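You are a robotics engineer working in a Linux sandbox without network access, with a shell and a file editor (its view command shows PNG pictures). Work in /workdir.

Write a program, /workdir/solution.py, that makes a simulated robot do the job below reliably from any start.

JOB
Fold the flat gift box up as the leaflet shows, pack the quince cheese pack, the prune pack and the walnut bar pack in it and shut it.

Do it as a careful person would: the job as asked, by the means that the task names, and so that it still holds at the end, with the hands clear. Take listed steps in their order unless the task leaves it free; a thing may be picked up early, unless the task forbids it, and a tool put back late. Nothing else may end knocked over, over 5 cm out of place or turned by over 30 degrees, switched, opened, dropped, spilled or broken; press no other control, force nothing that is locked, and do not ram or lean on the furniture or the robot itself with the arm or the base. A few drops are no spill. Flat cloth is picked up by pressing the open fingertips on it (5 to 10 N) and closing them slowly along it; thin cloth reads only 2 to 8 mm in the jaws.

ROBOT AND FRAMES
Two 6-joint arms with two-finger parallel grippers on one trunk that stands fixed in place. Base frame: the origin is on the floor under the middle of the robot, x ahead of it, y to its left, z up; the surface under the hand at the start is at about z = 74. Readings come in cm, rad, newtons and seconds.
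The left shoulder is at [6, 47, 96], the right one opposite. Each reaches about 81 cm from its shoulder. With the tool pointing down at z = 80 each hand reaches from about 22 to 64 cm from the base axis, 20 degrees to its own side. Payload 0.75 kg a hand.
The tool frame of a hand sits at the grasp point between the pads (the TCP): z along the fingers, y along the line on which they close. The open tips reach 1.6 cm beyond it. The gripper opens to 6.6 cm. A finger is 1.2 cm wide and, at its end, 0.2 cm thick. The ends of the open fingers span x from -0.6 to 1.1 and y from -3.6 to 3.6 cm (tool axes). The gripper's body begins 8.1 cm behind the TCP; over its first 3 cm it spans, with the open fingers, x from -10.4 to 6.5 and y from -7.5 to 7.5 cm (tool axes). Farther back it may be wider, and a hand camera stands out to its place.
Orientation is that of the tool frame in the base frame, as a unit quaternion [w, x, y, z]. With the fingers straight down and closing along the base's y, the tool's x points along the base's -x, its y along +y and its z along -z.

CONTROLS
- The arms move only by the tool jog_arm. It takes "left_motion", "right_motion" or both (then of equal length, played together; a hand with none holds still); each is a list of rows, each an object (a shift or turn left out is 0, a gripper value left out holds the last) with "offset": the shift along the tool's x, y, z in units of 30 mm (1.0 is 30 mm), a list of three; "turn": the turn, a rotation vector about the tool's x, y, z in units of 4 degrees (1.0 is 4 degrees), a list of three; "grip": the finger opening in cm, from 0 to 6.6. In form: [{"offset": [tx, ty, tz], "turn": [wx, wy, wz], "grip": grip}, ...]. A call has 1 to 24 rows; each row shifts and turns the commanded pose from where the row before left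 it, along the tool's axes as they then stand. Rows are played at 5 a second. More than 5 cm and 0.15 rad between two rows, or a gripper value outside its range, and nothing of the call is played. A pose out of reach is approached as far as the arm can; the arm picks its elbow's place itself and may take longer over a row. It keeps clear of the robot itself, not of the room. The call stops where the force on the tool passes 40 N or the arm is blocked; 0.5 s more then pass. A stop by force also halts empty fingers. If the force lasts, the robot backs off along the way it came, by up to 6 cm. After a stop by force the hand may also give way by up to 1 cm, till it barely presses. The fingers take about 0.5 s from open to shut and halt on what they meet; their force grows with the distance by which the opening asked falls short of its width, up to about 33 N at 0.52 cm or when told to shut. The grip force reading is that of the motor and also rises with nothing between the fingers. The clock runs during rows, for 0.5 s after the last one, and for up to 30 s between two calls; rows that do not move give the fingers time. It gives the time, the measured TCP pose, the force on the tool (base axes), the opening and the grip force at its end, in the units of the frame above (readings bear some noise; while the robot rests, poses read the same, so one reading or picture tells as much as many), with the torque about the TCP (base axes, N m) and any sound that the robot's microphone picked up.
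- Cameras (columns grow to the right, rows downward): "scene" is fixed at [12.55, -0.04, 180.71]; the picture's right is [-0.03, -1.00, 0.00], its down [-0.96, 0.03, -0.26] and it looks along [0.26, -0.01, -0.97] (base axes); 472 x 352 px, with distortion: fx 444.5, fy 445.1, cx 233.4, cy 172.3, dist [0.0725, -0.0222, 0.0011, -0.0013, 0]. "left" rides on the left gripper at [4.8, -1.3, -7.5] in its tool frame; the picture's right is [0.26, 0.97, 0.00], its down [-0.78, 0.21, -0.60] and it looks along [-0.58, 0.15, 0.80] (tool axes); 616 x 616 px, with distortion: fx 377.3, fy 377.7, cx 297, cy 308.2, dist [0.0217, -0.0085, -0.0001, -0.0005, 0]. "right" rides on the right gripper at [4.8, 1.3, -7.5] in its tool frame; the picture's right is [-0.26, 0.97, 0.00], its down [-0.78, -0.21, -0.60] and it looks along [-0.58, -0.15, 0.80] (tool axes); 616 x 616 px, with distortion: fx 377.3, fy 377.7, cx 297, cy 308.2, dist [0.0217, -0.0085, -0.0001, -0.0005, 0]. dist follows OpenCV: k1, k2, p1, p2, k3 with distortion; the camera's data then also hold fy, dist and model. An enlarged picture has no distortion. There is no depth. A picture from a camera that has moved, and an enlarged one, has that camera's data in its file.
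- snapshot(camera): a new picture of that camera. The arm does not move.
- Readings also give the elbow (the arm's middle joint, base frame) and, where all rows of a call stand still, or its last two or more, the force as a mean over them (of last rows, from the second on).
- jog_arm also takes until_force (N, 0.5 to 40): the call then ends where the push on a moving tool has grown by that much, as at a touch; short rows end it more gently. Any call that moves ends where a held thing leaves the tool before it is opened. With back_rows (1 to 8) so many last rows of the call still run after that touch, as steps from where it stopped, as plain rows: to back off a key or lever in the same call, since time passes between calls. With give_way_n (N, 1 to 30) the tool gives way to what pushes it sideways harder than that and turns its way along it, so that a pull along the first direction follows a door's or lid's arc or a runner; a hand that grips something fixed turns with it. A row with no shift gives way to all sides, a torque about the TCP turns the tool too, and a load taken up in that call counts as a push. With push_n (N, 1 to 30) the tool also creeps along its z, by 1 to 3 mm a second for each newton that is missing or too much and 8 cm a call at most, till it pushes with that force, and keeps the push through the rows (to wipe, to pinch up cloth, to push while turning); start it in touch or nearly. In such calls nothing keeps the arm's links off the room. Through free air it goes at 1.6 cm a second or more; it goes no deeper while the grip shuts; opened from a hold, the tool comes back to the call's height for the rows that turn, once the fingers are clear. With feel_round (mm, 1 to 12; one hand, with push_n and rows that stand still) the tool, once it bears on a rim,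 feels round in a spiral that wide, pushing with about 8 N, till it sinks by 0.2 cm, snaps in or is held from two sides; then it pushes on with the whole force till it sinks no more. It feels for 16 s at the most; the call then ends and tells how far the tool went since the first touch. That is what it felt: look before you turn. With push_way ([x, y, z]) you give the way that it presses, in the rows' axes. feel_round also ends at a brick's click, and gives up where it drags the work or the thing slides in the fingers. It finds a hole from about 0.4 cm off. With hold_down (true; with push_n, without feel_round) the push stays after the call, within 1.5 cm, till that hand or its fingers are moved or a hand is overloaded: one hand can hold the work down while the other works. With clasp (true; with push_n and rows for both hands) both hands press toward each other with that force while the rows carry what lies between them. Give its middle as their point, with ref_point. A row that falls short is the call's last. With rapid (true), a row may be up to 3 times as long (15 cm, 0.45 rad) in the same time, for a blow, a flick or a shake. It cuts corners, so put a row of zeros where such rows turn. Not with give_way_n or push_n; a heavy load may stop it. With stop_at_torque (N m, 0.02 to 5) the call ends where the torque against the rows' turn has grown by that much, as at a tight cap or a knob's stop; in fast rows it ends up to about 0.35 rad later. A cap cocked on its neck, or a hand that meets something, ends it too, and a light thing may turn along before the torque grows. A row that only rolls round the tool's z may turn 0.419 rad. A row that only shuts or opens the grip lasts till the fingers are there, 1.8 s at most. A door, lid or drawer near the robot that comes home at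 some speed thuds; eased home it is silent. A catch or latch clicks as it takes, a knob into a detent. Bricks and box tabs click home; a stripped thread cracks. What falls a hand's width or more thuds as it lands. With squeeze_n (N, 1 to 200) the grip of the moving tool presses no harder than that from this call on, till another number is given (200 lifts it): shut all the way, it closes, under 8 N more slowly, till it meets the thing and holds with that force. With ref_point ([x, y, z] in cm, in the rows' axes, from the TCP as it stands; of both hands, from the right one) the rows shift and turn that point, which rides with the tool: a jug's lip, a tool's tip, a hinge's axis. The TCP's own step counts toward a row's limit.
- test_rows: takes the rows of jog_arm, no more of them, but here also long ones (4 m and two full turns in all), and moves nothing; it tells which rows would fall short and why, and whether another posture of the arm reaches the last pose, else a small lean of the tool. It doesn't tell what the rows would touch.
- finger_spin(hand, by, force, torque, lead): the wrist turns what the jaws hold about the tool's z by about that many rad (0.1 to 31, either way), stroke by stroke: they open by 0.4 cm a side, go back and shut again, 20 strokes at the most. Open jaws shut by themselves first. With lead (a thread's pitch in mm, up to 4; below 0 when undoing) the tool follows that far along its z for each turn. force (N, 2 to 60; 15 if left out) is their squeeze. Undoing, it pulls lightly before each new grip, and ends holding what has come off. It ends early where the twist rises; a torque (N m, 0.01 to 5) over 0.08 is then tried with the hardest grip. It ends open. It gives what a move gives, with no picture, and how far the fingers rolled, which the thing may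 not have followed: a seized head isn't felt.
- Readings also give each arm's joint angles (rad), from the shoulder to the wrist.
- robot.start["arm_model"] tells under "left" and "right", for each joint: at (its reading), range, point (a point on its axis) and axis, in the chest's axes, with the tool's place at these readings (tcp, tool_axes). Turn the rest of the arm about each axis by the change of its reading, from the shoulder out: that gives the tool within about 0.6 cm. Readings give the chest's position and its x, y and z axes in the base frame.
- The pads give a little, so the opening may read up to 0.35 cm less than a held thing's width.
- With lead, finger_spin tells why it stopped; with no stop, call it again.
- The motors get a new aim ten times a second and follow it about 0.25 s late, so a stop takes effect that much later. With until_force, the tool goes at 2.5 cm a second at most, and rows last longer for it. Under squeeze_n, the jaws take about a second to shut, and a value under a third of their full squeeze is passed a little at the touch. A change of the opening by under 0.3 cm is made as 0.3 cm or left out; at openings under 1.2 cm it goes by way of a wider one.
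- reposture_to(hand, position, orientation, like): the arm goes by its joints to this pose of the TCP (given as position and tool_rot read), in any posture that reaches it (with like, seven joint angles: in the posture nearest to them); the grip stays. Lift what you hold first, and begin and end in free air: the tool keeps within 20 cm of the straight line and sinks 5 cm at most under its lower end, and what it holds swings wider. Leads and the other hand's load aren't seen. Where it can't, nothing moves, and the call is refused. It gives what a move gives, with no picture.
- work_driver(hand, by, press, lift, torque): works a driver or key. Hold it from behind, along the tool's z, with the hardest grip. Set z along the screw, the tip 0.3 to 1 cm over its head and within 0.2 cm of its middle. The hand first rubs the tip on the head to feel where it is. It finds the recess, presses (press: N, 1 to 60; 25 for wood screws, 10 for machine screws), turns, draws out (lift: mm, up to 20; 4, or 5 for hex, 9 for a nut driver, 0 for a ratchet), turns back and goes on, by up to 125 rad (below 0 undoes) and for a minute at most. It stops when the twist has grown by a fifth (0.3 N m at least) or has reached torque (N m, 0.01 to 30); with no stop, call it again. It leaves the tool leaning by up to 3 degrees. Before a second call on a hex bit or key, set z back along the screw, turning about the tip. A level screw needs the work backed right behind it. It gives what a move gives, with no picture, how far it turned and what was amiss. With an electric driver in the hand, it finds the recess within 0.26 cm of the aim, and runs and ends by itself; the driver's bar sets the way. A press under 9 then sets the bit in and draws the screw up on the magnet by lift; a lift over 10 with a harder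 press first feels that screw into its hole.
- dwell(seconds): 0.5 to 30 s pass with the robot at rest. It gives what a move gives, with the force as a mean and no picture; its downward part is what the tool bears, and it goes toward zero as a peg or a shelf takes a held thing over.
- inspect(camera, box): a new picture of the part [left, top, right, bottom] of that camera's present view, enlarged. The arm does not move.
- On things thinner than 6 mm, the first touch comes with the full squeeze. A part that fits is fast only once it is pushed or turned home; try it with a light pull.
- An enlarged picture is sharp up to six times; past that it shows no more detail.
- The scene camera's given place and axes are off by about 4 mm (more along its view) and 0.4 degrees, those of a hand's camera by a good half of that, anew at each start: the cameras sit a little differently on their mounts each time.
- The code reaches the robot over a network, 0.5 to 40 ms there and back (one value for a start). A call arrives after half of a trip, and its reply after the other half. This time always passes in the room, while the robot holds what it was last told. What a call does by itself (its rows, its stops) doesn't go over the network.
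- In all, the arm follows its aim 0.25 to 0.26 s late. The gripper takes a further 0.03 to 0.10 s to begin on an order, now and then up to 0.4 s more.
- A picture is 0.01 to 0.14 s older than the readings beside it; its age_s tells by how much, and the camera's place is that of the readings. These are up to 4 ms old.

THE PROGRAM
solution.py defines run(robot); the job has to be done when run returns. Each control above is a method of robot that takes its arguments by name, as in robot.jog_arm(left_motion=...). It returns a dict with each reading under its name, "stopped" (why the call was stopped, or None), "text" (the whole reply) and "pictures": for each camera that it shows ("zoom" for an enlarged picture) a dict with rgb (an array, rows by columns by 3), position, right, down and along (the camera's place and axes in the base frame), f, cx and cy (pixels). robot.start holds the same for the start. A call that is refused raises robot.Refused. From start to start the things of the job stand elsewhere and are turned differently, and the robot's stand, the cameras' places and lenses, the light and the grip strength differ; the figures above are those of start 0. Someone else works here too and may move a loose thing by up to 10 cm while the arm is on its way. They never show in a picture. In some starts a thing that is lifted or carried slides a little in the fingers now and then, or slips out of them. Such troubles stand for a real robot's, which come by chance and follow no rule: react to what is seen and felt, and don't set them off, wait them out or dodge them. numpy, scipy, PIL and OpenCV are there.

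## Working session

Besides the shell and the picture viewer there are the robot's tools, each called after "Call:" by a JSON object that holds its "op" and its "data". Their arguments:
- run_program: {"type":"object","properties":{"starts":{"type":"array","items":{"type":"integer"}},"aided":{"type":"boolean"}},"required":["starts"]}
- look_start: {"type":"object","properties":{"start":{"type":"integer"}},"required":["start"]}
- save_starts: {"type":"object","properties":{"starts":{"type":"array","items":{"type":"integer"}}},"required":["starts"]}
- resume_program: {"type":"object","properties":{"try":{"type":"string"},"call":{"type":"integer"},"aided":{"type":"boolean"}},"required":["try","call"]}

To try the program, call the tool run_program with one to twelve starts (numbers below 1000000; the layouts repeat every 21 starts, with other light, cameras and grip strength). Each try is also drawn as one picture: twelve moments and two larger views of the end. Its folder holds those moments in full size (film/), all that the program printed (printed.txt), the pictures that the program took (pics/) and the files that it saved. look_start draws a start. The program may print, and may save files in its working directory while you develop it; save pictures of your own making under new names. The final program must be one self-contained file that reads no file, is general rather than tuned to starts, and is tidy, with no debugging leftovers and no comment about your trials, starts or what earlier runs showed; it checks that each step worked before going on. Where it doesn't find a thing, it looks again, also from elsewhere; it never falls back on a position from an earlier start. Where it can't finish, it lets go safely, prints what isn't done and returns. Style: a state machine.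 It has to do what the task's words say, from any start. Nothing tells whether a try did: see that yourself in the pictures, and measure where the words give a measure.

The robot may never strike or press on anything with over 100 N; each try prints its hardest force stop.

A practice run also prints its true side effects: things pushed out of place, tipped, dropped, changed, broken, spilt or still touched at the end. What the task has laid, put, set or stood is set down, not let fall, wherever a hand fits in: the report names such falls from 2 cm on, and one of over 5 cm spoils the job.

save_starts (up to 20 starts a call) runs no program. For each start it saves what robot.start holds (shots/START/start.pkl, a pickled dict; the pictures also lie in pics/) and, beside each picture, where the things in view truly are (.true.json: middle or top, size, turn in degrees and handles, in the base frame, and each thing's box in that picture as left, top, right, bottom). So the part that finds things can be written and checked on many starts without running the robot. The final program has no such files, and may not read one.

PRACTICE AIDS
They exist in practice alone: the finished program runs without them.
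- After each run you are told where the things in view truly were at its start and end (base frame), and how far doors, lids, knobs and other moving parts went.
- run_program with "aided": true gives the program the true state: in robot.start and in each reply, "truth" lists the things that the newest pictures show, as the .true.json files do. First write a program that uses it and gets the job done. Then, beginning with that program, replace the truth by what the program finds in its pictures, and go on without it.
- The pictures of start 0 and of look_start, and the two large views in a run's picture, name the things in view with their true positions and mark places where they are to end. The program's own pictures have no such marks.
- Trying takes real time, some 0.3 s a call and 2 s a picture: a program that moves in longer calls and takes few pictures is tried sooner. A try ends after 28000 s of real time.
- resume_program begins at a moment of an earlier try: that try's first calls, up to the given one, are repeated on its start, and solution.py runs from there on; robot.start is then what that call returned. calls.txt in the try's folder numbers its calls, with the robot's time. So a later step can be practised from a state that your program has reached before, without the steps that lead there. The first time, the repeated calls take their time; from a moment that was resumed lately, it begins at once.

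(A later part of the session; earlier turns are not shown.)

```bash
cd /workdir/dev && grep -n "def fold_side" job.py && sed -n "$(grep -n 'def fold_side' job.py | head -1 | cut -d: -f1),+110p" job.py; cat prs; cat s
```

```text
456:    def fold_side(self, name, h='left'):
    def fold_side(self, name, h='left'):
        """Prises a side off the table and lays it over, while the other hand holds the base down."""
        s, tilt, prised, start, top = outward_sign(name), {'far': 14, 'near': 20}[name], 60, 17, 153

        def edge(place):
            return Edge((s * 8.65, place, 0), s * X, Y, 5.07, -0.35 * Y * (s > 0))

        def way(place, lean, flip):
            first, *later = (self.side_push(name, place, lean, flip, a) for a in (start, 90, top))
            return self.prise_way(edge(place), lean, flip, tilt, prised) + [first.moved(self.est.box().R @ X * s)] + later

        def spots(place, *_):
            return [(-s * d, place + e) for e in (0, -2) for d in (2, 4)]

        options = [(place, lean, flip) for lean in (4, 10, 0, -6) for place in (0, 3, -3, 6, -6) for flip in (-s, s)]
        option, press = self.arrange((35 if s > 0 else 42, 4), h, options, way, spots, [(s * 14.4, -6), (s * 14.4, 3)])
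        self.hold(OTHER[h], press, 22 if self.angle(name) < 30 else 13)
        if self.angle(name) < 30:
            self.prise(h, edge(option[0]), *option[1:], tilt, prised)
            self.est.expect(8, **{name: 25})
            self.look(h)
        else:
            self.travel(h, self.side_push(name, *option, start).moved(self.est.box().R @ X * s * 1.3 + UP * 8))
            self.confirm(h)
        self.lay_over(h, name, option, start, top, 11.0 if s > 0 else 7.5, 0.5)
        self.est.expect(8, **{name + '_fe': -12, name + '_be': -12})
        self.survey(**{name: (0, 105)})

    def fold_ear(self, name):
        """Turns an ear far in, so that it springs back to a right angle; a back ear must end clear of the back wall."""
        side, (h, top) = PANELS[name][0], ('right', 150) if name.endswith('fe') else ('left', 157)
        s, rest = outward_sign(side), 0.595 * top

        def aim(flip, angle, grip=0.0, lean=90):
            return self.pinch(name, {name: angle, side: lean}, (s * 11.7, SIDE[h] * 13.1), (-s, 0), flip, grip)

        def astride(flip):
            upright, leant = (aim(flip, self.angle(name), 4.0, lean) for lean in (90, self.angle(side)))
            return upright.moved(leant.p - upright.p)

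        def turning(flip, n):
            return [aim(flip, a) for a in np.linspace(self.angle(name), top, n)]

        def spots(_):
            return [(0, 19), (0, 23), (-3, 19)] if h == 'right' else [(0, -14), (0, -17), (-3, -14)]

        (flip,), press = self.arrange((34 if s > 0 else 38, 4), h, FLIPS, lambda f: [astride(f)] + turning(f, 6),
                                      None if 'front' in self.done else spots)
        if press is None:
            self.clamp(lambda grasp: [grasp])
        else:
            self.hold(OTHER[h], press, 9)
        self.travel(h, astride(flip).backed(4))
        self.confirm(h, **{name: (self.angle(name) - 36, self.angle(name) + 36)} if self.tries else {})
        self.go({h: [astride(flip).backed(4), astride(flip)]}, step=1.5)
        self.settle(h, 0.3)
        self.shut(h, self.aim[h])
        self.show('shut', h)
        self.go({h: turning(flip, 22)}, turn=7)
        self.show('ear', h)
        if np.linalg.norm(self.miss(h)) > 1.5:
            raise Setback('the ear has not turned in')
        self.dwell(9)
        self.go({h: [aim(flip, a) for a in np.linspace(top, rest + 2, 9)]}, turn=7)
        loose = aim(flip, rest, 2.0)
        self.go({h: [loose, loose, loose.backed(4)]})
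        self.est.loosen(0.5, 1.5)
        self.est.expect(3, **{side: 88, name: rest - 1})
        self.survey()

    def top_pinch(self, flip, front, top, grip=0.0):
        return self.pinch('top', {'front': front, 'top': top}, (0, -14.36), (0, 1), flip, grip)

    def raise_front(self, h='right'):
        """Prises the inner wall off the table, slides a finger under it, and raises the front wall by it."""
        tilt, prised = 25, 64

        def held(flip, front, grip=0.0):
            angles = {'front': front, 'top': 0, 'inner': np.interp(front, [0, 70, 92], [55, 5, -18])}
            return self.pinch('inner', angles, (0, -17.9), (0, 1), flip, grip)

        def way(flip):
            later = [self.top_pinch(-flip, 47, 12, 3.5).backed(7), self.top_pinch(-flip, 20, 100)]
            return self.prise_way(FRONT_EDGE, 0, flip, tilt, prised) + [held(-flip, a) for a in (0, 45, 92)] + later

        (flip,), press = self.arrange((35, 4), h, FLIPS, way, lambda _: FRONT_HOLDS)
        self.hold(OTHER[h], press, 21)
        self.est.expect(3, front=0, top=0, inner=0)
        self.prise(h, FRONT_EDGE, 0, flip, tilt, prised)
        self.est.expect(6, inner=24)
        self.look(h)
        grasp = held(-flip, 0)
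        _, y, z = grasp.R.T @ self.est.box().R
        sliding = [self.place([0, along, height], z, y, 3.0, (0, flip * 1.5, TIP), -force * UP)
                   for along, height, force in ((-21.2, 2.0, 0), (-20.8, 0.3, 1), (-19.0, 0.4, 0))]
        under = [grasp.moved(-grasp.R[:, 1] * flip * (grip - CARD) / 2, grip) for grip in (3.0, 2.2, 1.3)]
        self.go({h: sliding + under[:1]}, step=1)
        self.show('under', h)
        self.play({h: under[1:]})
        self.shut(h, grasp)
        self.show('shut', h)
        self.go({h: [held(-flip, a) for a in np.linspace(0, 92, 20)]})
        self.show('front up', h)
        self.dwell(5)
        loose = held(-flip, 60, 3.0)
        self.go({h: [held(-flip, a) for a in np.linspace(92, 60, 5)] + [loose, loose, loose.backed(4)]})
        self.est.loosen(0.3, 1)
        self.est.expect(3, front=46, top=3, inner=10)
        self.survey(front=(0, 90))

    def crease_top(self, h='right'):
#!/usr/bin/env python3
import sys,glob,re
for d in sorted(sum((glob.glob(f'/workdir/runs/{p}_*') for p in sys.argv[1:]),[])):
    L=open(d+'/log.txt').read(); 
    for blk in L.split('== ')[1:]:
        if not blk.startswith('sides'): continue
        dn=re.search(r'down l:\[(.*?)\] e=\[(.*?)\] F=\[(.*?)\]',blk)
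        if not dn: continue
        ch=re.findall(r'choose left \S+ (\(.*?\))',blk)[-1].replace(' ','')
        i=re.search(r'\] in l:\[.*?\] e=\[(.*?)\] F=\[(.*?)\].*r:\[.*?\] e=\[(.*?)\] F=\[(.*?)\]',blk); u=re.search(r'\] up l:\[.*?\] e=\[(.*?)\]',blk)
        ds=re.findall(r'look \S+ \S+ \S+ d=\[(.*?)\]',blk); pre=re.findall(r'look \S+ \S+ \S+ d=\[(.*?)\]',blk[:dn.start()])[-1]
        post=re.search(r'look .* d=\[(.*?)\].*?(\{.*\})?',blk[dn.end():]); side='near' if dn[1].startswith('-') else 'far'
        ang=re.search(r"'%s': (\d+)"%side,blk[dn.end():])
        res='STOP' if 'STOP' in blk else 'SLIP' if 'slipped' in blk else 'ok'
        sh=[round(float(a)-float(b),1) for a,b in zip(post[1].split(','),pre.split(','))] if post else ''
        print(side,res,d[-2:],ch,'at',pre,'dn',dn[2].split(',')[2],dn[3].split(',')[2],'in',i and f'{i[1]} F{i[2]} r {i[3]} F{i[4]}','up',u and u[1],'->',ang and ang[1],str(sh).replace(' ',''))
#!/usr/bin/env python3
# s [run] : compact summary of all starts of a run
import sys,glob,re
pre=sys.argv[1] if len(sys.argv)>1 else sorted(glob.glob('/workdir/runs/*'))[-1].split('/')[-1][:3]
for d in sorted(glob.glob(f'/workdir/runs/{pre}*')):
    try: L=open(d+'/log.txt').read().split('\n')
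    except OSError: print(d,'no log'); continue
    out=[]; last=None; wrong={}
    for i,l in enumerate(L):
        if l.startswith('=='):
            s=l.split()
            if s[1]!=last: out.append(f'{s[1]}{s[2][2:]}')
            last=s[1]
        elif l.startswith('SETBACK'): out.append('\n  !! '+l[8:130]+'\n    ')
        elif l.startswith('   place'): out.append('>')
        elif 'Error' in l or l.startswith('  File'): out.append('\n'+l)
        elif l.startswith('END'): out.append('\n  '+l)
        elif 'SOUND' in l and 'click' not in l: out.append('['+l.strip()[6:60]+']')
        elif 'SOUND' in l: out.append('click')
        m=re.search(r'WRONG \{(.*?)\}',l)
        if m and '?' not in m[1]:
            for w in m[1].split(', '):
                n,v=w.split(': '); a,b=map(float,v.split('/'))
                if abs(a-b)>9 and abs(a-b-wrong.get(n,0))>5: out.append(f'({n} {v})')
                wrong[n]=a-b
    print(d.split('/')[-1],' '.join(out))
```

```bash
cd /workdir/dev && sed -n "$(grep -n 'slipped' ../runs/060_start45/log.txt | head -1 | cut -d: -f1),+60p" ../runs/060_start45/log.txt | cut -c1-260; sed -n 1,80p off.py
```

```text
SETBACK sides 148 the fingertip has slipped off the edge
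[156] look s* 0.46 184 d=[-0.5,-0.3,-1.2] WRONG {far: 3/43, near: 92/87, near_fe: -12/-28, near_be: -11/-28} far=43 box=32.5,8.5,4
   find [33.0, 8.0, 0.1] 0.49
[158] look s* 0.49 196 d=[-0.6,-0.3,-1.3] WRONG {far: 21/43, near: 92/87, near_fe: -14/-28, near_be: -12/-28}  
== sides n=158 t=283 real=541
   choose left -0.0 (-6, 10, -1)
   place [32.0, 8.0, 0.09] 0.2
[160] look r* 0.51 51 d=[-0.5,-0.3,-1.3] WRONG {far: 21/43, near: 92/87, near_fe: -14/-28, near_be: -12/-28}  
[162] bear 22 sent 8 idle 6 r:[-2.4,-8.1,0.9] e=[-0.4,-0.1,0.1] F=[-6,-10,23] g=4.92  box=32.6,8.7,5
[163] bear 22 sent 12 idle 6 r:[-2.4,-8.1,0.8] e=[-0.4,-0.1,0.1] F=[-9,-11,27] g=4.92  
[166] look l* 0.24 34 d=[-0.7,-0.6,-2.3] WRONG {far: 21/43, near: 92/87, near_fe: -14/-28, near_be: -12/-28}  box=32.7,8.8,5
[167] look s* 0.56 168 d=[-0.6,-0.2,-1.9] WRONG {far: 21/43, near: 92/87, near_fe: -15/-28, near_be: -12/-28}  
[169] look l* 0.13 11 d=[-0.6,-0.2,-1.9] WRONG {far: 21/43, near: 92/87, near_fe: -15/-28, near_be: -12/-28}  
[170] down l:[14.7,-5.8,0.1] e=[0.3,0.2,-0.0] F=[8,-7,12] g=6.53  
[172] in l:[9.8,-8.0,0.1] e=[-3.9,-2.0,0.1] F=[22,-10,-1] g=6.6 r:[-2.3,-8.2,0.8] e=[-0.1,0.1,0.1] F=[-13,-8,26] g=4.83 far_fe=5 far=70 box=32.8,8.9,5
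[173] up l:[9.1,-5.7,1.3] e=[-2.1,0.3,-3.1] F=[26,-19,-18] g=6.6 back=-1 front=1 near_be=-21 far_fe=7 box=31.2,10.0,11 tilt 4
SETBACK sides 173 the fingertip has slipped off the edge
[182] look s* 0.47 183 d=[-0.5,-0.4,-2.0] WRONG {far: 21/43, near: 92/87, near_fe: -15/-28, near_be: -12/-22} back=0 front?=0 near_be=-22 far_fe?=1 far=43 box=31.2,9.7,12
   find [31.5, 9.5, 0.19] 0.48
[184] look s* 0.51 197 d=[-0.4,-0.4,-1.8] WRONG {far: 21/43, near: 92/87, near_fe: -15/-28, near_be: -12/-22}  
== sides n=184 t=330 real=641
   choose left 0.7 (-6, 10, -1)
   place [32.0, 8.0, 0.09] 0.2
[186] look r* 0.50 63 d=[-0.4,-0.4,-1.9] WRONG {far: 21/43, near: 92/87, near_fe: -15/-28, near_be: -12/-22}  
[188] bear 22 sent 8 idle 6 r:[-2.2,-7.9,0.9] e=[-0.2,0.1,0.2] F=[-6,-13,25] g=4.99  box=31.4,9.9,12
[189] bear 22 sent 11 idle 6 r:[-2.1,-7.9,0.9] e=[-0.1,0.1,0.2] F=[-9,-12,27] g=5.01  
[191] look l* 0.20 27 d=[-0.7,-0.7,-1.9] WRONG {far: 21/43, near: 92/87, near_fe: -15/-28, near_be: -12/-22}  box=31.5,10.0,12
[192] look s* 0.45 115 d=[-0.6,-0.7,-1.9] WRONG {far: 21/43, near: 92/87, near_fe: -15/-28, near_be: -12/-22}  
[194] look l* 0.25 20 d=[-0.6,-0.7,-1.9] WRONG {far: 21/43, near: 92/87, near_fe: -15/-28, near_be: -12/-22}  
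[195] down l:[14.3,-5.9,0.0] e=[-0.1,0.1,-0.1] F=[-3,4,15] g=6.53  
[197] in l:[9.9,-7.5,0.1] e=[-3.8,-1.5,0.1] F=[17,-4,-2] g=6.6 r:[-2.0,-7.7,0.9] e=[0.1,0.3,0.2] F=[-8,-9,26] g=5.08 far=67 box=31.6,10.1,11
[198] up l:[9.4,-5.3,1.5] e=[-1.7,0.7,-2.9] F=[22,-13,-17] g=6.6 back=-1 front=1 near_be=4 far_fe=2 far=70 box=30.2,10.8,18 tilt 4
SETBACK sides 198 the fingertip has slipped off the edge
[206] look s* 0.47 169 d=[-0.4,-0.5,-2.2] WRONG {far: 15/43, near: 92/87, near_fe: -15/-28, near_be: -12/2} back=0 front?=0 near_be=2 far_fe?=1 far=43 box=30.2,10.4,18
   find [30.5, 10.0, 0.32] 0.46
[208] look s* 0.47 170 d=[-0.4,-0.4,-1.7] WRONG {far: 18/43, near: 92/87, near_fe: -15/-28, near_be: -12/2}  
== sides n=208 t=375 real=740
   choose left -0.5 (-6, 4, -1)
   place [32.0, 8.0, 0.09] 0.2
[210] look l* 0.57 32 d=[-0.0,-0.2,-1.0] WRONG {far: 18/43, near: 92/87, near_fe: -15/-28, near_be: -12/2}  
[212] bear 7 sent 1 idle 3 l:[0.0,0.1,0.5] e=[0.0,0.1,0.1] F=[-2,3,12] g=4.99  
[213] wiped l:[1.7,-3.6,1.0] e=[0.6,-1.0,0.6] F=[-5,6,3] g=4.99 r:[-15.0,-49.0,26.1] e=[-0.1,-0.1,-0.1] F=[-2,0,1] g=6.6 near_be=-1 box=30.4,10.1,17
[214] dragged l:[1.1,-2.8,1.1] e=[0.0,-0.2,0.7] F=[7,-7,-5] g=4.99 r:[-15.0,-49.0,26.1] e=[-0.1,-0.1,-0.1] F=[-1,-1,0] g=6.6  
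[217] look s* 0.48 174 d=[0.1,-0.4,0.2] WRONG {far: 18/43, near: 92/87, near_fe: -15/-28, near_be: -12/-1}  
   find [31.0, 10.0, 0.32] 0.47
[219] look s* 0.46 166 d=[0.1,-0.3,0.2] WRONG {far: 18/43, near: 92/87, near_fe: -15/-28, near_be: -12/-1}  
   choose left 0.0 (-6, 4, -1)
[221] look r* 0.42 57 d=[0.1,-0.4,0.1] WRONG {far: 18/43, near: 92/87, near_fe: -15/-28, near_be: -12/-1}  
[223] bear 22 sent 8 idle 6 r:[-2.0,-8.0,0.9] e=[0.0,0.0,0.2] F=[-8,-11,26] g=5.06 near_be=-4 box=30.6,10.4,17
[224] bear 22 sent 11 idle 6 r:[-1.9,-8.0,0.9] e=[0.1,0.0,0.2] F=[-4,-11,29] g=5.06  
[226] look l* 0.17 34 d=[-0.2,-0.8,0.1] WRONG {far: 18/43, near: 92/87, near_fe: -15/-28, near_be: -12/-5} near_be=-5 box=30.7,10.5,17
[227] look s* 0.54 112 d=[-0.4,-0.4,-1.4] WRONG {far: 18/43, near: 92/87, near_fe: -15/-28, near_be: -12/-5}  
[229] look l* 0.12 14 d=[-0.4,-0.4,-1.4] WRONG {far: 18/43, near: 92/87, near_fe: -15/-28, near_be: -12/-5}  
[230] down l:[14.3,-5.7,-0.0] e=[-0.1,0.3,-0.1] F=[-1,2,14] g=6.53  
[232] in l:[9.5,-7.5,0.1] e=[-4.2,-1.5,0.1] F=[12,0,-3] g=6.6 r:[-1.5,-8.3,0.9] e=[0.2,0.1,0.2] F=[-13,-14,27] g=5.15 near_be=-6 far=68 
[233] up l:[9.4,-5.6,1.9] e=[-1.8,0.4,-2.5] F=[21,-13,-15] g=6.6 back=-1 near_be=16 far=72 box=29.7,11.0,21 tilt 3
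SETBACK sides 233 the fingertip has slipped off the edge
[241] look s* 0.52 167 d=[0.1,-0.3,-0.8] WRONG {far: 9/43, near: 92/87, near_fe: -15/-28, near_be: -11/12} back=0 near_be=12 far=43 box=29.7,10.7,21
== sides n=241 t=438 real=861
   choose left -1.0 (-6, 4, -1)
   place [32.0, 8.0, 0.09] 0.2
import sys,json,pickle,glob,os
for _f in ('base','kin','model','see','plan','arms','job','task','dbg'): exec(open(f'/workdir/dev/{_f}.py').read())
def load(f):
    d=json.load(open(f.replace('.png','.json')))
    for k in ('position','right','down','along','dist'):
        if k in d: d[k]=np.array(d[k],float)
    d['rgb']=cv2.imread(f)[...,::-1].copy(); return d
def sheet(ims,cols,path='/tmp/a.png',size=None):
    if size: ims=[cv2.resize(i,size,interpolation=cv2.INTER_AREA) for i in ims]
    ims=list(ims)
    while len(ims)%cols: ims.append(ims[0]*0)
    cv2.imwrite(path,np.vstack([np.hstack(ims[i:i+cols]) for i in range(0,len(ims),cols)])[...,::-1])
def rundir(n): return '/workdir/runs/'+n
def trace(n):
    out=[]
    with open(rundir(n)+'/trace.pkl','rb') as f:
        while True:
            try: t=pickle.load(f)
            except EOFError: return out
            if out and 'left_position' not in t[2]: t[2].update({k:v for k,v in out[-1][2].items() if k not in t[2]})
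            out.append(t)
def picn(n,run):
    d=pickle.load(open(rundir(run)+f'/pic{n}.pkl','rb')); d['rgb']=cv2.imdecode(d['rgb'],-1); return d
def casts_of(run,T):
    casts={c:[] for c in ('scene','left','right')}
    for n,t in enumerate(T):
        if t[4] in ('snapshot','inspect') and min(map(len,casts.values()))<3:
            v,E=view_of(run,n,T)
            if len(casts[v.cam])<3: casts[v.cam]+=colour_casts(v)
    return {c:float(np.median(x or [0])) for c,x in casts.items()}
def view_of(run,n,T,casts=None):
    p=picn(n,run); h=p['cam'].split('_')[0]; r=T[n][2]
    E=Estimate(); E.__dict__.update(copy.deepcopy(p['est']))
    q={g:ik(g,np.array(r[g+'_position']),from_quaternion(r[g+'_tool_rot']),np.delete(r[g+'_joint angles'],2)) for g in HANDS}
    v=View(p,h) if h=='scene' else View(p,h,q[h],(np.array(r[h+'_position']),from_quaternion(r[h+'_tool_rot'])))
    class R: start=r
    A=Arms(R); A.est=E
    v.screens=np.vstack([A.balls(g)[:FINGERS] if g==h else silhouette(g,A.posture(g),A.opening(g)) for g in HANDS])+[0,0,0,.2]
    E.admit(v)
    if casts: v.balance(casts[h])
    return v,E
def overlay(v,E,x=None,scale=1.5):
    x=E.x if x is None else x; v.p,v.R=E.camera(v,x)
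    k,local,u,n,backed=visible_rim(E.box(x),v); off,w=find_edges(v,u,n,backed,3)
    im=cv2.resize(v.pic['rgb'],None,fx=scale,fy=scale)
    for p,o,ww,b in zip(u,off,w,backed): cv2.circle(im,tuple(np.round((p+.5)*scale-.5).astype(int)),1 if b else 2,(0,255,0) if ww and abs(o)<1.5 else (255,0,0) if not b else (255,0,255),-1)
    return im
```

```bash
cd /workdir/dev && cat see.py
```

```text
# ---------------------------------------------------------------- fitting the box to pictures

SHADOW = math.log(200)


class View:
    """A picture with its camera's place (p, R), which the estimate keeps up to date, and balls that screen parts of it."""

    def __init__(self, pic, cam, q=None, hand_pose=None):
        self.pic, self.cam, self.q, self.hand_pose = pic, cam, q, hand_pose
        self.p = self.given_p = np.array(pic['position'], float)
        self.R = self.given_R = Rotation.from_matrix(np.column_stack([pic['right'], pic['down'], pic['along']])).as_matrix()
        self.focal, self.centre = np.array([pic['f'], pic.get('fy', pic['f'])]), np.array([pic['cx'], pic['cy']])
        self.h, self.w = pic['rgb'].shape[:2]
        self.screens = np.zeros((0, 4))
        self.balance(0.0)

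    def balance(self, cast):
        """Takes a colour cast out of the picture; card is then warm, and the table is cold."""
        self.rgb = (self.pic['rgb'].astype(np.float32) + 6) * np.exp([-cast / 2, 0, cast / 2]).astype(np.float32)
        rgb = cv2.GaussianBlur(self.rgb, (0, 0), 0.8)
        self.warm, self.light = np.log(rgb[..., 0] / rgb[..., 2]), np.log(rgb[..., 0] + rgb[..., 1])

    def project(self, P):
        C = (np.atleast_2d(P) - self.p) @ self.R
        x, y = C[:, :2].T / np.maximum(C[:, 2], 0.5)
        if 'dist' in self.pic:
            k1, k2, p1, p2, k3 = self.pic['dist']
            r2 = np.minimum(x * x + y * y, 2.0)
            k = 1 + r2 * (k1 + r2 * (k2 + r2 * k3))
            x, y = x * k + 2 * p1 * x * y + p2 * (r2 + 2 * x * x), y * k + p1 * (r2 + 2 * y * y) + 2 * p2 * x * y
        return np.column_stack([x, y]) * self.focal + self.centre

    def within(self, u, margin):
        """Which picture points lie farther than a margin inside the picture."""
        return (u > margin).all(-1) & (u < np.array([self.w, self.h]) - 1 - margin).all(-1)

    def on_plane(self, u, z):
        """Where the rays through these picture points meet a level plane."""
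        plain = ((u - self.centre) / self.focal)[:, None, :]
        xy = cv2.undistortPoints(np.ascontiguousarray(plain), np.eye(3), np.array(self.pic.get('dist', np.zeros(5)), float))[:, 0]
        rays = np.column_stack([xy, np.ones(len(xy))]) @ self.R.T
        return self.p + rays * (z - self.p[2]) / rays[:, 2:]

    def flattened(self, P, z):
        """The points of a level plane that these points hide."""
        return self.p + (P - self.p) * (z - self.p[2]) / (P[:, 2:] - self.p[2])

    def screened(self, P):
        d, c = P - self.p, self.screens[:, :3] - self.p
        far = np.linalg.norm(d, axis=1)[:, None]
        along = d / far @ c.T
        t = np.clip(along, 0, far)
        return ((c * c).sum(1) - 2 * t * along + t * t < self.screens[:, 3] ** 2).any(1)


def sample(image, u):
    u = u.astype(np.float32)
    return cv2.remap(image, u[..., 0], u[..., 1], cv2.INTER_LINEAR, borderMode=cv2.BORDER_REPLICATE)


def ray_hits(Rs, ts, eye, P):
    """For each panel, the fraction of the way from eye to P at which the ray passes through it (inf if it doesn't)."""
    hits = np.full((len(Rs), len(P)), np.inf)
    for j, outline in enumerate(OUTLINES):
        o, d = (eye - ts[j]) @ Rs[j], (P - eye) @ Rs[j]
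        s = -o[2] / np.where(np.abs(d[:, 2]) < 1e-9, 1e-9, d[:, 2])
        through = (s > 0) & inside(outline, o[0] + s * d[:, 0], o[1] + s * d[:, 1])
        hits[j, through] = s[through]
    return hits


def visible_rim(box, view):
    """The rim points in sight: panel, place in the blank, picture point, picture normal, and whether card lies behind."""
    (k, points, normals, neighbour), (Rs, ts), eye = RIM, box.frames(), view.p
    out, face = np.einsum('nij,nj->ni', Rs[k, :, :2], normals), Rs[k, :, 2]
    P, along = np.einsum('nij,nj->ni', Rs[k, :, :2], points) + ts[k], np.cross(face, out)
    aside = np.cross(along, P - eye)
    aside *= (np.sign((aside * out).sum(1)) / np.linalg.norm(aside, axis=1))[:, None]
    local = np.column_stack([points, np.sign((aside * face).sum(1)) * CARD / 2])
    P = P + face * local[:, 2:]

    u = view.project(P)
    n = (view.project(P + along * 0.05) - u)[:, ::-1] * [1, -1]
    n *= (np.sign((n * (view.project(P + aside * 0.05) - u)).sum(1)) / (np.linalg.norm(n, axis=1) + 1e-9))[:, None]

    hits = ray_hits(Rs, ts, eye, P + aside * 0.1)
    hits[k, np.arange(len(k))] = np.inf
    to_card = (hits.min(0) - 1) * np.linalg.norm(P - eye, axis=1)
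    backed = np.isfinite([ray_hits(Rs, ts, eye, P + aside * d) for d in (0.2, 0.6)]).any((0, 1))
    bent = np.abs((face * Rs[neighbour, :, 2]).sum(1)) < 0.8
    ok = ((P - eye) @ view.R[:, 2] > 3) & view.within(u, 4) & ~view.screened(P) & (to_card >= -0.25)
    ok &= (neighbour < 0) | (bent & (~backed | (neighbour > k)))
    ok &= ~(backed & (np.abs(to_card) < 0.5) & (neighbour < 0) & (np.abs(face[:, 2]) > 0.95))
    return k[ok], local[ok], u[ok], n[ok], backed[ok]


def find_edges(view, u, n, backed, reach):
    """Seeks the card's edge along each normal; gives offsets and weights.

    Where card lies behind, the edge is a step in shade. Elsewhere it is a drop in warmth, which is the smaller where the
    table lies in shadow and is lit by the card.
    """
    s = np.arange(-reach - 3, reach + 4, 1.0)
    line = u[:, None, :] + n[:, None, :] * s[None, :, None]
    warm, light, s = sample(view.warm, line), sample(view.light, line), s[3:-3]
    before, after = warm[:, :-6], warm[:, 6:]
    glow, step = warm * np.exp(light), np.abs(light[:, 2:-4] - light[:, 4:-2])
    fade = (glow[:, 2:-4] - glow[:, 4:-2]) / np.exp(np.maximum(light[:, :-6], light[:, 6:]))
    drop = np.sqrt(np.maximum(warm[:, 2:-4] - warm[:, 4:-2], 0) * np.maximum(fade, 0))
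    on_table = (before > 0.1) & (after < -0.1) & (before - after > 0.45)
    on_table |= (before > 0.3) & (after < 0.22) & (before - after > 0.27) & (light[:, 6:] < SHADOW)
    on_card = (before > 0.25) & (after > 0.25) & (step > 0.04)
    slope = np.where(backed[:, None], step, drop)
    score = np.where(backed[:, None], np.minimum(step, 0.3) * on_card, drop * on_table)
    score = score * np.exp(-0.5 * (s / (0.8 * reach + 1)) ** 2) * view.within(line[:, 3:-3], 2)
    score[:, 1:-1] *= (slope[:, 1:-1] >= slope[:, :-2]) & (slope[:, 1:-1] >= slope[:, 2:])
    score[:, [0, -1]] = 0
    rows, i = np.arange(len(u)), np.clip(score.argmax(1), 1, score.shape[1] - 2)
    a, b, c = slope[rows, i - 1], slope[rows, i], slope[rows, i + 1]
    offset = s[i] + np.clip(0.5 * (a - c) / np.minimum(a - 2 * b + c, -1e-6), -0.5, 0.5)
    return offset, (score[rows, i] > 0) * np.where(backed, 0.4, 1.0)


# The unknowns: the box's place and folds, the scene camera's error, and for each arm the errors of its joints' readings,
# of its camera's mount, and what is left over at the posture of its last look.
UNKNOWNS = 59
PLACE, ANGLES, SCENE = slice(0, 3), slice(3, 17), slice(17, 23)
OFFSET = {'left': slice(23, 29), 'right': slice(41, 47)}
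MOUNT = {'left': slice(29, 35), 'right': slice(47, 53)}
LOCAL = {'left': slice(35, 41), 'right': slice(53, 59)}
LOCAL_SD = np.repeat([0.08, 0.003], 3)


class Estimate:
    """What is known of the unknowns: their mean x and their covariance C."""

    def __init__(self):
        sd = np.zeros(UNKNOWNS)
        sd[PLACE], sd[ANGLES], sd[SCENE] = (3, 3, 0.1), 0.2, (0.4, 0.4, 0.6, 0.007, 0.007, 0.007)
        for h in OFFSET:
            sd[OFFSET[h]] = 0.012, 0.006, 0.008, 0.055, 0.03, 0.06
            sd[MOUNT[h]], sd[LOCAL[h]] = np.repeat([0.2, 0.004], 3), LOCAL_SD
        self.x, self.C, self.tilt, self.seen_at = np.zeros(UNKNOWNS), np.diag(sd ** 2), 0.0, {}

    def box(self, x=None):
        x = self.x if x is None else x
        return Box(*x[PLACE], dict(zip(HINGES, x[ANGLES]), tilt=self.tilt))

    @staticmethod
    def index(name):
        return ANGLES.start + HINGES.index(name)

    def reset(self, i, value, sd):
        self.C[i, :] = self.C[:, i] = 0
        self.x[i], self.C[i, i] = value, sd ** 2

    def expect(self, sd, **angles):
        for name, angle in angles.items():
            self.reset(self.index(name), angle, sd)

    def loosen(self, cm, degrees):
        """Allows for the box having slid by about this much."""
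        self.C[PLACE, PLACE] += np.diag([cm, cm, math.radians(degrees)]) ** 2

    @staticmethod
    def camera(view, x):
        """Where the camera of a view truly is."""
        if view.cam == 'scene':
            return view.given_p + x[SCENE][:3], rotv(x[SCENE][3:]) @ view.given_R
        local, mount, (read_p, read_R) = x[LOCAL[view.cam]], x[MOUNT[view.cam]], view.hand_pose
        p, R = fk(view.cam, view.q + x[OFFSET[view.cam]])
        p, R = p + local[:3], rotv(local[3:]) @ R
        return p + R @ (read_R.T @ (view.given_p - read_p) + mount[:3]), R @ rotv(mount[3:]) @ read_R.T @ view.given_R

    def admit(self, view):
        """Places a view's camera; an arm's local error is forgotten as far as its posture has changed."""
        if view.cam != 'scene':
            moved = (view.q - self.seen_at.get(view.cam, np.inf)) / [0.3, 0.3, 0.5, 0.7, 0.7, 1.0]
            kept, local = math.exp(-np.sum(moved ** 2)), LOCAL[view.cam]
            self.seen_at[view.cam] = view.q
            self.x[local] *= kept
            self.C[local, :] *= kept
            self.C[:, local] *= kept
            self.C[local, local] += np.diag(LOCAL_SD ** 2) * (1.01 - kept ** 2)
        view.p, view.R = self.camera(view, self.x)
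        return view

    def slopes(self, view, x, box, k, P, n):
        """How far each rim point P of panel k moves along its picture normal n for each unknown."""
        u, (Rs, ts) = view.project(P), box.frames()
        g = np.column_stack([((view.project(P + 0.01 * e) - u) * n).sum(1) / 0.01 for e in np.eye(3)])
        J = np.zeros((len(P), UNKNOWNS))
        J[:, PLACE] = np.column_stack([g[:, :2], np.cross(P - box.p, g)[:, 2]])
        for name, R, t in zip(HINGES, Rs[1:], ts[1:]):
            (_, point, axis, _), moved = PANELS[name], np.isin(k, BEYOND[name])
            J[moved, self.index(name)] = np.cross(P[moved] - R @ [*point, 0] - t, g[moved]) @ (R @ [*axis, 0]) * math.pi / 180
        by_camera, h = -np.column_stack([g, np.cross(P - view.p, g)]), view.cam
        for i in np.r_[SCENE] if h == 'scene' else np.r_[OFFSET[h], MOUNT[h], LOCAL[h]]:
            p, R = self.camera(view, x + 1e-4 * (np.arange(UNKNOWNS) == i))
            J[:, i] = by_camera @ np.r_[p - view.p, logR(R @ view.R.T)] / 1e-4
        return J

    def scan(self, views, x, ranges):
        """The angles of these folds, each within its range, at which most of the rim beyond them lies on edges."""
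        beyond = [k for name in ranges for k in BEYOND[name]]

        def score(angles):
            box, total = self.box(x).bent(angles), 0.0
            for view in views:
                k, _, u, n, backed = visible_rim(box, view)
                m = np.isin(k, beyond)
                if m.any():
                    offset, weight = find_edges(view, u[m], n[m], backed[m], 7)
                    total += (weight * np.exp(-(offset / 4.5) ** 2) - 0.15 * (1 - 0.6 * backed[m])).sum()
            return total

        steps = [np.arange(low, high + 1, 3.0 * len(ranges)) for low, high in ranges.values()]
        return max((dict(zip(ranges, angles)) for angles in itertools.product(*steps)), key=score) if ranges else {}

    def matches(self, views, x, reach, skip):
        """For each view, the rim points in sight with the edges found for them."""
        box = self.box(x)
        for view in views:
            view.p, view.R = self.camera(view, x)
            rim = visible_rim(box, view)
            k, local, u, n, backed = (column[~np.isin(rim[0], skip)] for column in rim)
            if len(k):
                pixels = max(3, reach // 2 if view.cam == 'scene' and 'dist' in view.pic else reach)
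                offset, weight = find_edges(view, u, n, backed, pixels)
                yield view, k, local, u + n * offset[:, None], n, weight * (~backed | (reach <= 12)), backed, pixels

    def fit(self, views, reaches, x=None, skip=()):
        """Fits the unknowns to the card's edges; gives mean, covariance, and the share and number of rim points that match."""
        x, prior = (self.x if x is None else x).copy(), np.linalg.inv(self.C)
        for reach in reaches:
            found = list(self.matches(views, x, reach, skip))
            for strictness in (2, 4, 6):
                box, H, pull, good, total = self.box(x), prior.copy(), prior @ (self.x - x), 0, 0
                Rs, ts = box.frames()
                for view, k, local, target, n, weight, backed, pixels in found:
                    view.p, view.R = self.camera(view, x)
                    P = np.einsum('nij,nj->ni', Rs[k], local) + ts[k]
                    miss, J = ((view.project(P) - target) * n).sum(1), self.slopes(view, x, box, k, P, n)
                    trust = weight / (1 + (miss / max(1.0, pixels / strictness)) ** 2) ** 2 / (3 * max(1, pixels / 6)) ** 2
                    H += J.T @ (J * trust[:, None])
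                    pull -= J.T @ (trust * miss)
                    good += (weight * (np.abs(miss) < 1.5)).sum()
                    total += (1 - 0.6 * backed).sum()
                x += np.linalg.solve(H, pull)
        for view in views:
            view.p, view.R = self.camera(view, x)
        C = np.linalg.inv(H)
        return x, (C + C.T) / 2, good / max(total, 1), good


# ---------------------------------------------------------------- finding things on a map of the table

CELL, MAP_LOW, MAP_SHAPE = 0.5, np.array([5.0, -70.0]), (160, 290)
LEAFLET, LEAFLET_LEAN = (42.0, 33.0), 0.33
FAIR_FIT, CLEAR_FIT = 0.7, 0.81


def map_points(z):
    """The cells of the map as points at this height; rows run along x, columns along y."""
    i, j = np.indices(MAP_SHAPE)
    return np.column_stack([MAP_LOW[0] + CELL * i.ravel(), MAP_LOW[1] + CELL * j.ravel(), np.full(i.size, z)])


def map_view(view, z):
    """The picture's warmth on the map, and which cells are in sight."""
    P = map_points(z)
    u = view.project(P)
    seen = view.within(u, 1) & ~view.screened(P) & ((P - view.p) @ view.R[:, 2] > 3)
    return sample(view.warm, u.reshape(*MAP_SHAPE, 2)), seen.reshape(MAP_SHAPE)


def colour_casts(view):
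    """How much warmer than usual the blue table looks: one value, or none if too little of it shows."""
    warm, seen = map_view(view, TABLE)
    x, y, _ = map_points(TABLE).T.reshape(3, *MAP_SHAPE)
    table = warm[seen & (warm < 0.03) & (x > 28) & (x < 58) & (np.abs(y) < 44)]
    return [float(np.percentile(table, 40)) + 0.28] if len(table) > 400 else []


def find_table(view):
    """The cells of the map that lie on the table, and the x of its near edge."""
    warm, seen = map_view(view, TABLE)
    blue = cv2.morphologyEx(((warm < -0.16) & seen).astype(np.uint8), cv2.MORPH_OPEN, np.ones((3, 3), np.uint8))
    top = cv2.fillConvexPoly(np.zeros_like(blue), cv2.convexHull(cv2.findNonZero(blue)), 1) > 0
    first = blue.argmax(0)[blue.any(0)]
    return top, MAP_LOW[0] + CELL * np.percentile(first, 20)


def find_box(view, box, turns):
    """The place (x, y, yaw) at which the box's outline best parts card from table, and how well it does, up to 1."""
    warm, seen = map_view(view, box.p[2])
    half, kernel, best = 84, np.ones((7, 7), np.uint8), (-1e9, None)
    card = np.pad((((warm > 0.18) * 1.0 - (warm < -0.1)) * seen).astype(np.float32), half)
    for yaw in box.yaw + np.radians(turns):
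        shape = np.zeros((2 * half + 1,) * 2, np.uint8)
        for outline in Box(*box.p[:2], yaw, box.angles).outlines():
            cells = (view.flattened(outline, box.p[2]) - box.p)[:, 1::-1] / CELL + half
            cv2.fillPoly(shape, [np.round(cells * 16).astype(np.int32)], 1, shift=4)
        weights = 0.15 * shape + (shape - cv2.erode(shape, kernel)) - (cv2.dilate(shape, kernel) - shape).astype(float)
        score = cv2.matchTemplate(card, weights.astype(np.float32), cv2.TM_CCORR) / np.abs(weights).sum()
        cell = np.unravel_index(score.argmax(), score.shape)
        best = max(best, (score[cell], (*(MAP_LOW + CELL * np.array(cell)), yaw)))
    return best[::-1]


def stray_card(view, box, table):
    """The area of the table, in square centimetres, that card hides just beyond the outline of a shut box."""
    def shadow(margin):
        corners = box.p + (CUBE * (np.array(SHUT_SIZE) + [2 * margin, 2 * margin, margin])) @ box.R.T
        cells = (view.flattened(corners, box.p[2])[:, :2] - MAP_LOW)[:, ::-1] / CELL
        hull = cv2.convexHull(np.round(cells * 16).astype(np.int32))
        return cv2.fillConvexPoly(np.zeros(MAP_SHAPE, np.uint8), hull, 1, shift=4) > 0

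    warm, seen = map_view(view, box.p[2])
    return ((warm > 0.3) & seen & table & shadow(5.0) & ~shadow(0.7)).sum() * CELL ** 2


def find_leaflet(view):
    """The ends of the leaflet's foot, the right one first, and how well its pale margin stands out, up to 1."""
    logs, half = np.log(cv2.GaussianBlur(view.rgb, (0, 0), 0.6)), LEAFLET[0] / 2
    rim = np.array([(u, 0, 0, 1) for u in np.linspace(1 - half, half - 1, 24)]
                   + [(s * half, v, -s, 0) for s in (1, -1) for v in np.linspace(1.5, 16, 8)])

    def colours(places, inset):
        (x, y, yaw), (u, v) = places.T[:, :, None], (rim[:, :2] + rim[:, 2:] * inset).T
        back, height = v * math.sin(LEAFLET_LEAN), TABLE + v * math.cos(LEAFLET_LEAN)
        P = np.broadcast_arrays(x + back * np.cos(yaw) - u * np.sin(yaw), y + back * np.sin(yaw) + u * np.cos(yaw), height)
        return sample(logs, view.project(np.stack(P, -1).reshape(-1, 3)).reshape(len(places), -1, 2))

    def scores(places, inset):
        paper, beyond = colours(places, inset), colours(places, -inset)
        pale = np.abs(paper[..., 0] - paper[..., 2] - 0.08) < 0.24
        step = np.minimum(paper[..., 0] - beyond[..., 0], 2.5 * (paper[..., 2] - beyond[..., 2]) + 0.1)
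        return (np.clip(step / 0.4, 0, 1) * pale).mean(1)

    grid = np.array(list(itertools.product(np.arange(40, 78, 1.2), np.arange(-24, 37, 2.0), np.radians(range(-36, 37, 4)))))
    near = np.array(list(itertools.product(np.arange(-2, 2.1, 0.4), np.arange(-3, 3.1, 0.6), np.radians(range(-4, 5)))))
    near = near + grid[scores(grid, 1.5).argmax()]
    fine = scores(near, 0.9) + scores(near, 1.5)
    x, y, yaw = near[fine.argmax()]
    return [np.array([x - s * half * math.sin(yaw), y + s * half * math.cos(yaw)]) for s in (-1, 1)], fine.max() / 2


def pack_tint(name, rgb):
    """1 or more where a pixel has the pack's colour, 0 or less on the table, the lit card and the labels."""
    r, g, b = np.moveaxis(np.log(cv2.GaussianBlur(rgb, (0, 0), 0.6)), -1, 0)
    warm, green = r - b, g - (r + b) / 2
    return {'quince': np.minimum((warm - 0.62) / 0.35, np.where(green > -0.06, np.inf, 0)).astype(np.float32),
            'prune': -green / 0.28 * (warm < 0.3),
            'walnut': (green - 0.22 * np.maximum(warm, 0)) / 0.24}[name]


def rough_place(name, tint):
    """The place (x, y, yaw) on a map of its tint at which a pack stands out best; None if it stands out nowhere."""
    cells = np.column_stack([*(np.indices((33, 33)).reshape(2, -1) - 16) * CELL, np.zeros(33 * 33)])
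    padded, best = np.pad(tint, 16).astype(np.float32), (0.12, None)
    for yaw in np.radians(range(0, 180, 12)):
        core, body, near, far = (Pack(name, 0, 0, yaw, 0).covers(cells, margin) for margin in (-1.1, 0.1, 1.0, 2.5))
        ring, around = body & ~core, far & ~near
        weights = (ring / ring.sum() - 1.5 * around / around.sum()).reshape(33, 33)
        score = cv2.matchTemplate(padded, weights.astype(np.float32), cv2.TM_CCORR)
        if score.max() > best[0]:
            best = score.max(), (*(MAP_LOW + CELL * np.array(np.unravel_index(score.argmax(), score.shape))), yaw)
    return best[1]


def fit_pack(view, rough, size, points):
    """The pack of this size whose outline fits round these points of a level plane, and the share of it that fits."""
    ways = np.array([[*polar(a), 0] for a in range(0, 360, 12)])

    def misses(v):
        outline = view.flattened(Pack(rough.name, *v[:3], rough.p[2], size).corners(), points[0, 2])
        return np.r_[(points @ ways.T).max(0) - (outline @ ways.T).max(0) - v[3], 2 * (v[3] + 0.1)]

    fit = least_squares(misses, [*rough.p[:2], rough.yaw, -0.1], loss='cauchy', f_scale=0.15)
    return Pack(rough.name, *fit.x[:3], rough.p[2], size), np.mean(np.abs(fit.fun) < 0.3)


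def find_outline(view, name, tint, floor_at, allowed):
    """The pack, lying flat or on its side, whose outline best fits its colour, and how well, up to 1."""
    P = map_points(TABLE + 1.8)
    u = view.project(P)
    mapped = sample(np.maximum(tint, 0), u.reshape(*MAP_SHAPE, 2)) * (view.within(u, 1) & allowed(P)).reshape(MAP_SHAPE)
    strongest = np.sort(mapped, None)[-int(5 / CELL ** 2)]
    place = rough_place(name, np.minimum(mapped / max(1, strongest), 1))
    tinted = tint > max(0.45, 0.7 * strongest - 0.4)
    if place is None or not tinted.any():
        return None, 0.0
    rough = Pack(name, *place, floor_at(place[:2]))
    points = view.on_plane(np.argwhere(tinted)[:, ::-1], rough.p[2] + 1.5)
    count, labels = cv2.connectedComponents(tinted.astype(np.uint8))
    sizes = np.bincount(labels[tinted][rough.covers(points, 0.5)], minlength=count)
    points = points[(sizes[labels[tinted]] > 0.1 * sizes.max()) & rough.covers(points, 3.0)]
    if len(points) < 10:
        return None, 0.0
    flat, flat_share = fit_pack(view, rough, rough.size, points)
    upright, upright_share = fit_pack(view, rough, rough.size[[0, 2, 1]], points)
    return (upright, upright_share - 0.15) if upright_share - 0.15 > flat_share else (flat, flat_share)


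def gaps(mask):
    """The rims of the sizeable holes in a mask, as picture points."""
    rims, tree = cv2.findContours(mask.astype(np.uint8), cv2.RETR_CCOMP, cv2.CHAIN_APPROX_NONE)
    return [rim[:, 0] for i, rim in enumerate(rims) if tree[0, i, 3] >= 0 and cv2.contourArea(rim) > 100]


def find_label(view, name, tint, floor_at, allowed):
    """The flat pack whose label best fits a gap in its colour, and how well, up to 1; shadows don't disturb this."""
    (*top, height), best = PACKS[name], (None, 0.0)
    for rim in (rim for level in (0.45, 0.25, -0.4) for rim in gaps(tint > level)):
        floor = floor_at(view.on_plane(rim, TABLE + height).mean(0)[:2])
        points = view.on_plane(rim, floor + height).astype(np.float32)
        middle, sides, degrees = cv2.minAreaRect(points[:, :2].copy())
        filled = cv2.contourArea(points[:, :2].copy()) / max(sides[0] * sides[1], 1e-3)
        fit = filled - 0.5 * np.abs(np.sort(sides)[::-1] - np.multiply(LABEL_SHARE, top)).max()
        if fit > best[1] and allowed(points).all():
            best = Pack(name, *middle, math.radians(degrees + 90 * (sides[1] > sides[0])), floor), fit
    return best


def find_pack(view, name, floor_at, allowed):
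    """A pack in the allowed part of the table, by its label or else by its outline, and how well it fits, up to 1."""
    tint = pack_tint(name, view.rgb)
    labelled = find_label(view, name, tint, floor_at, allowed)
    if labelled[1] > CLEAR_FIT:
        return labelled
    return max(labelled, find_outline(view, name, tint, floor_at, allowed), key=lambda found: found[1])
```

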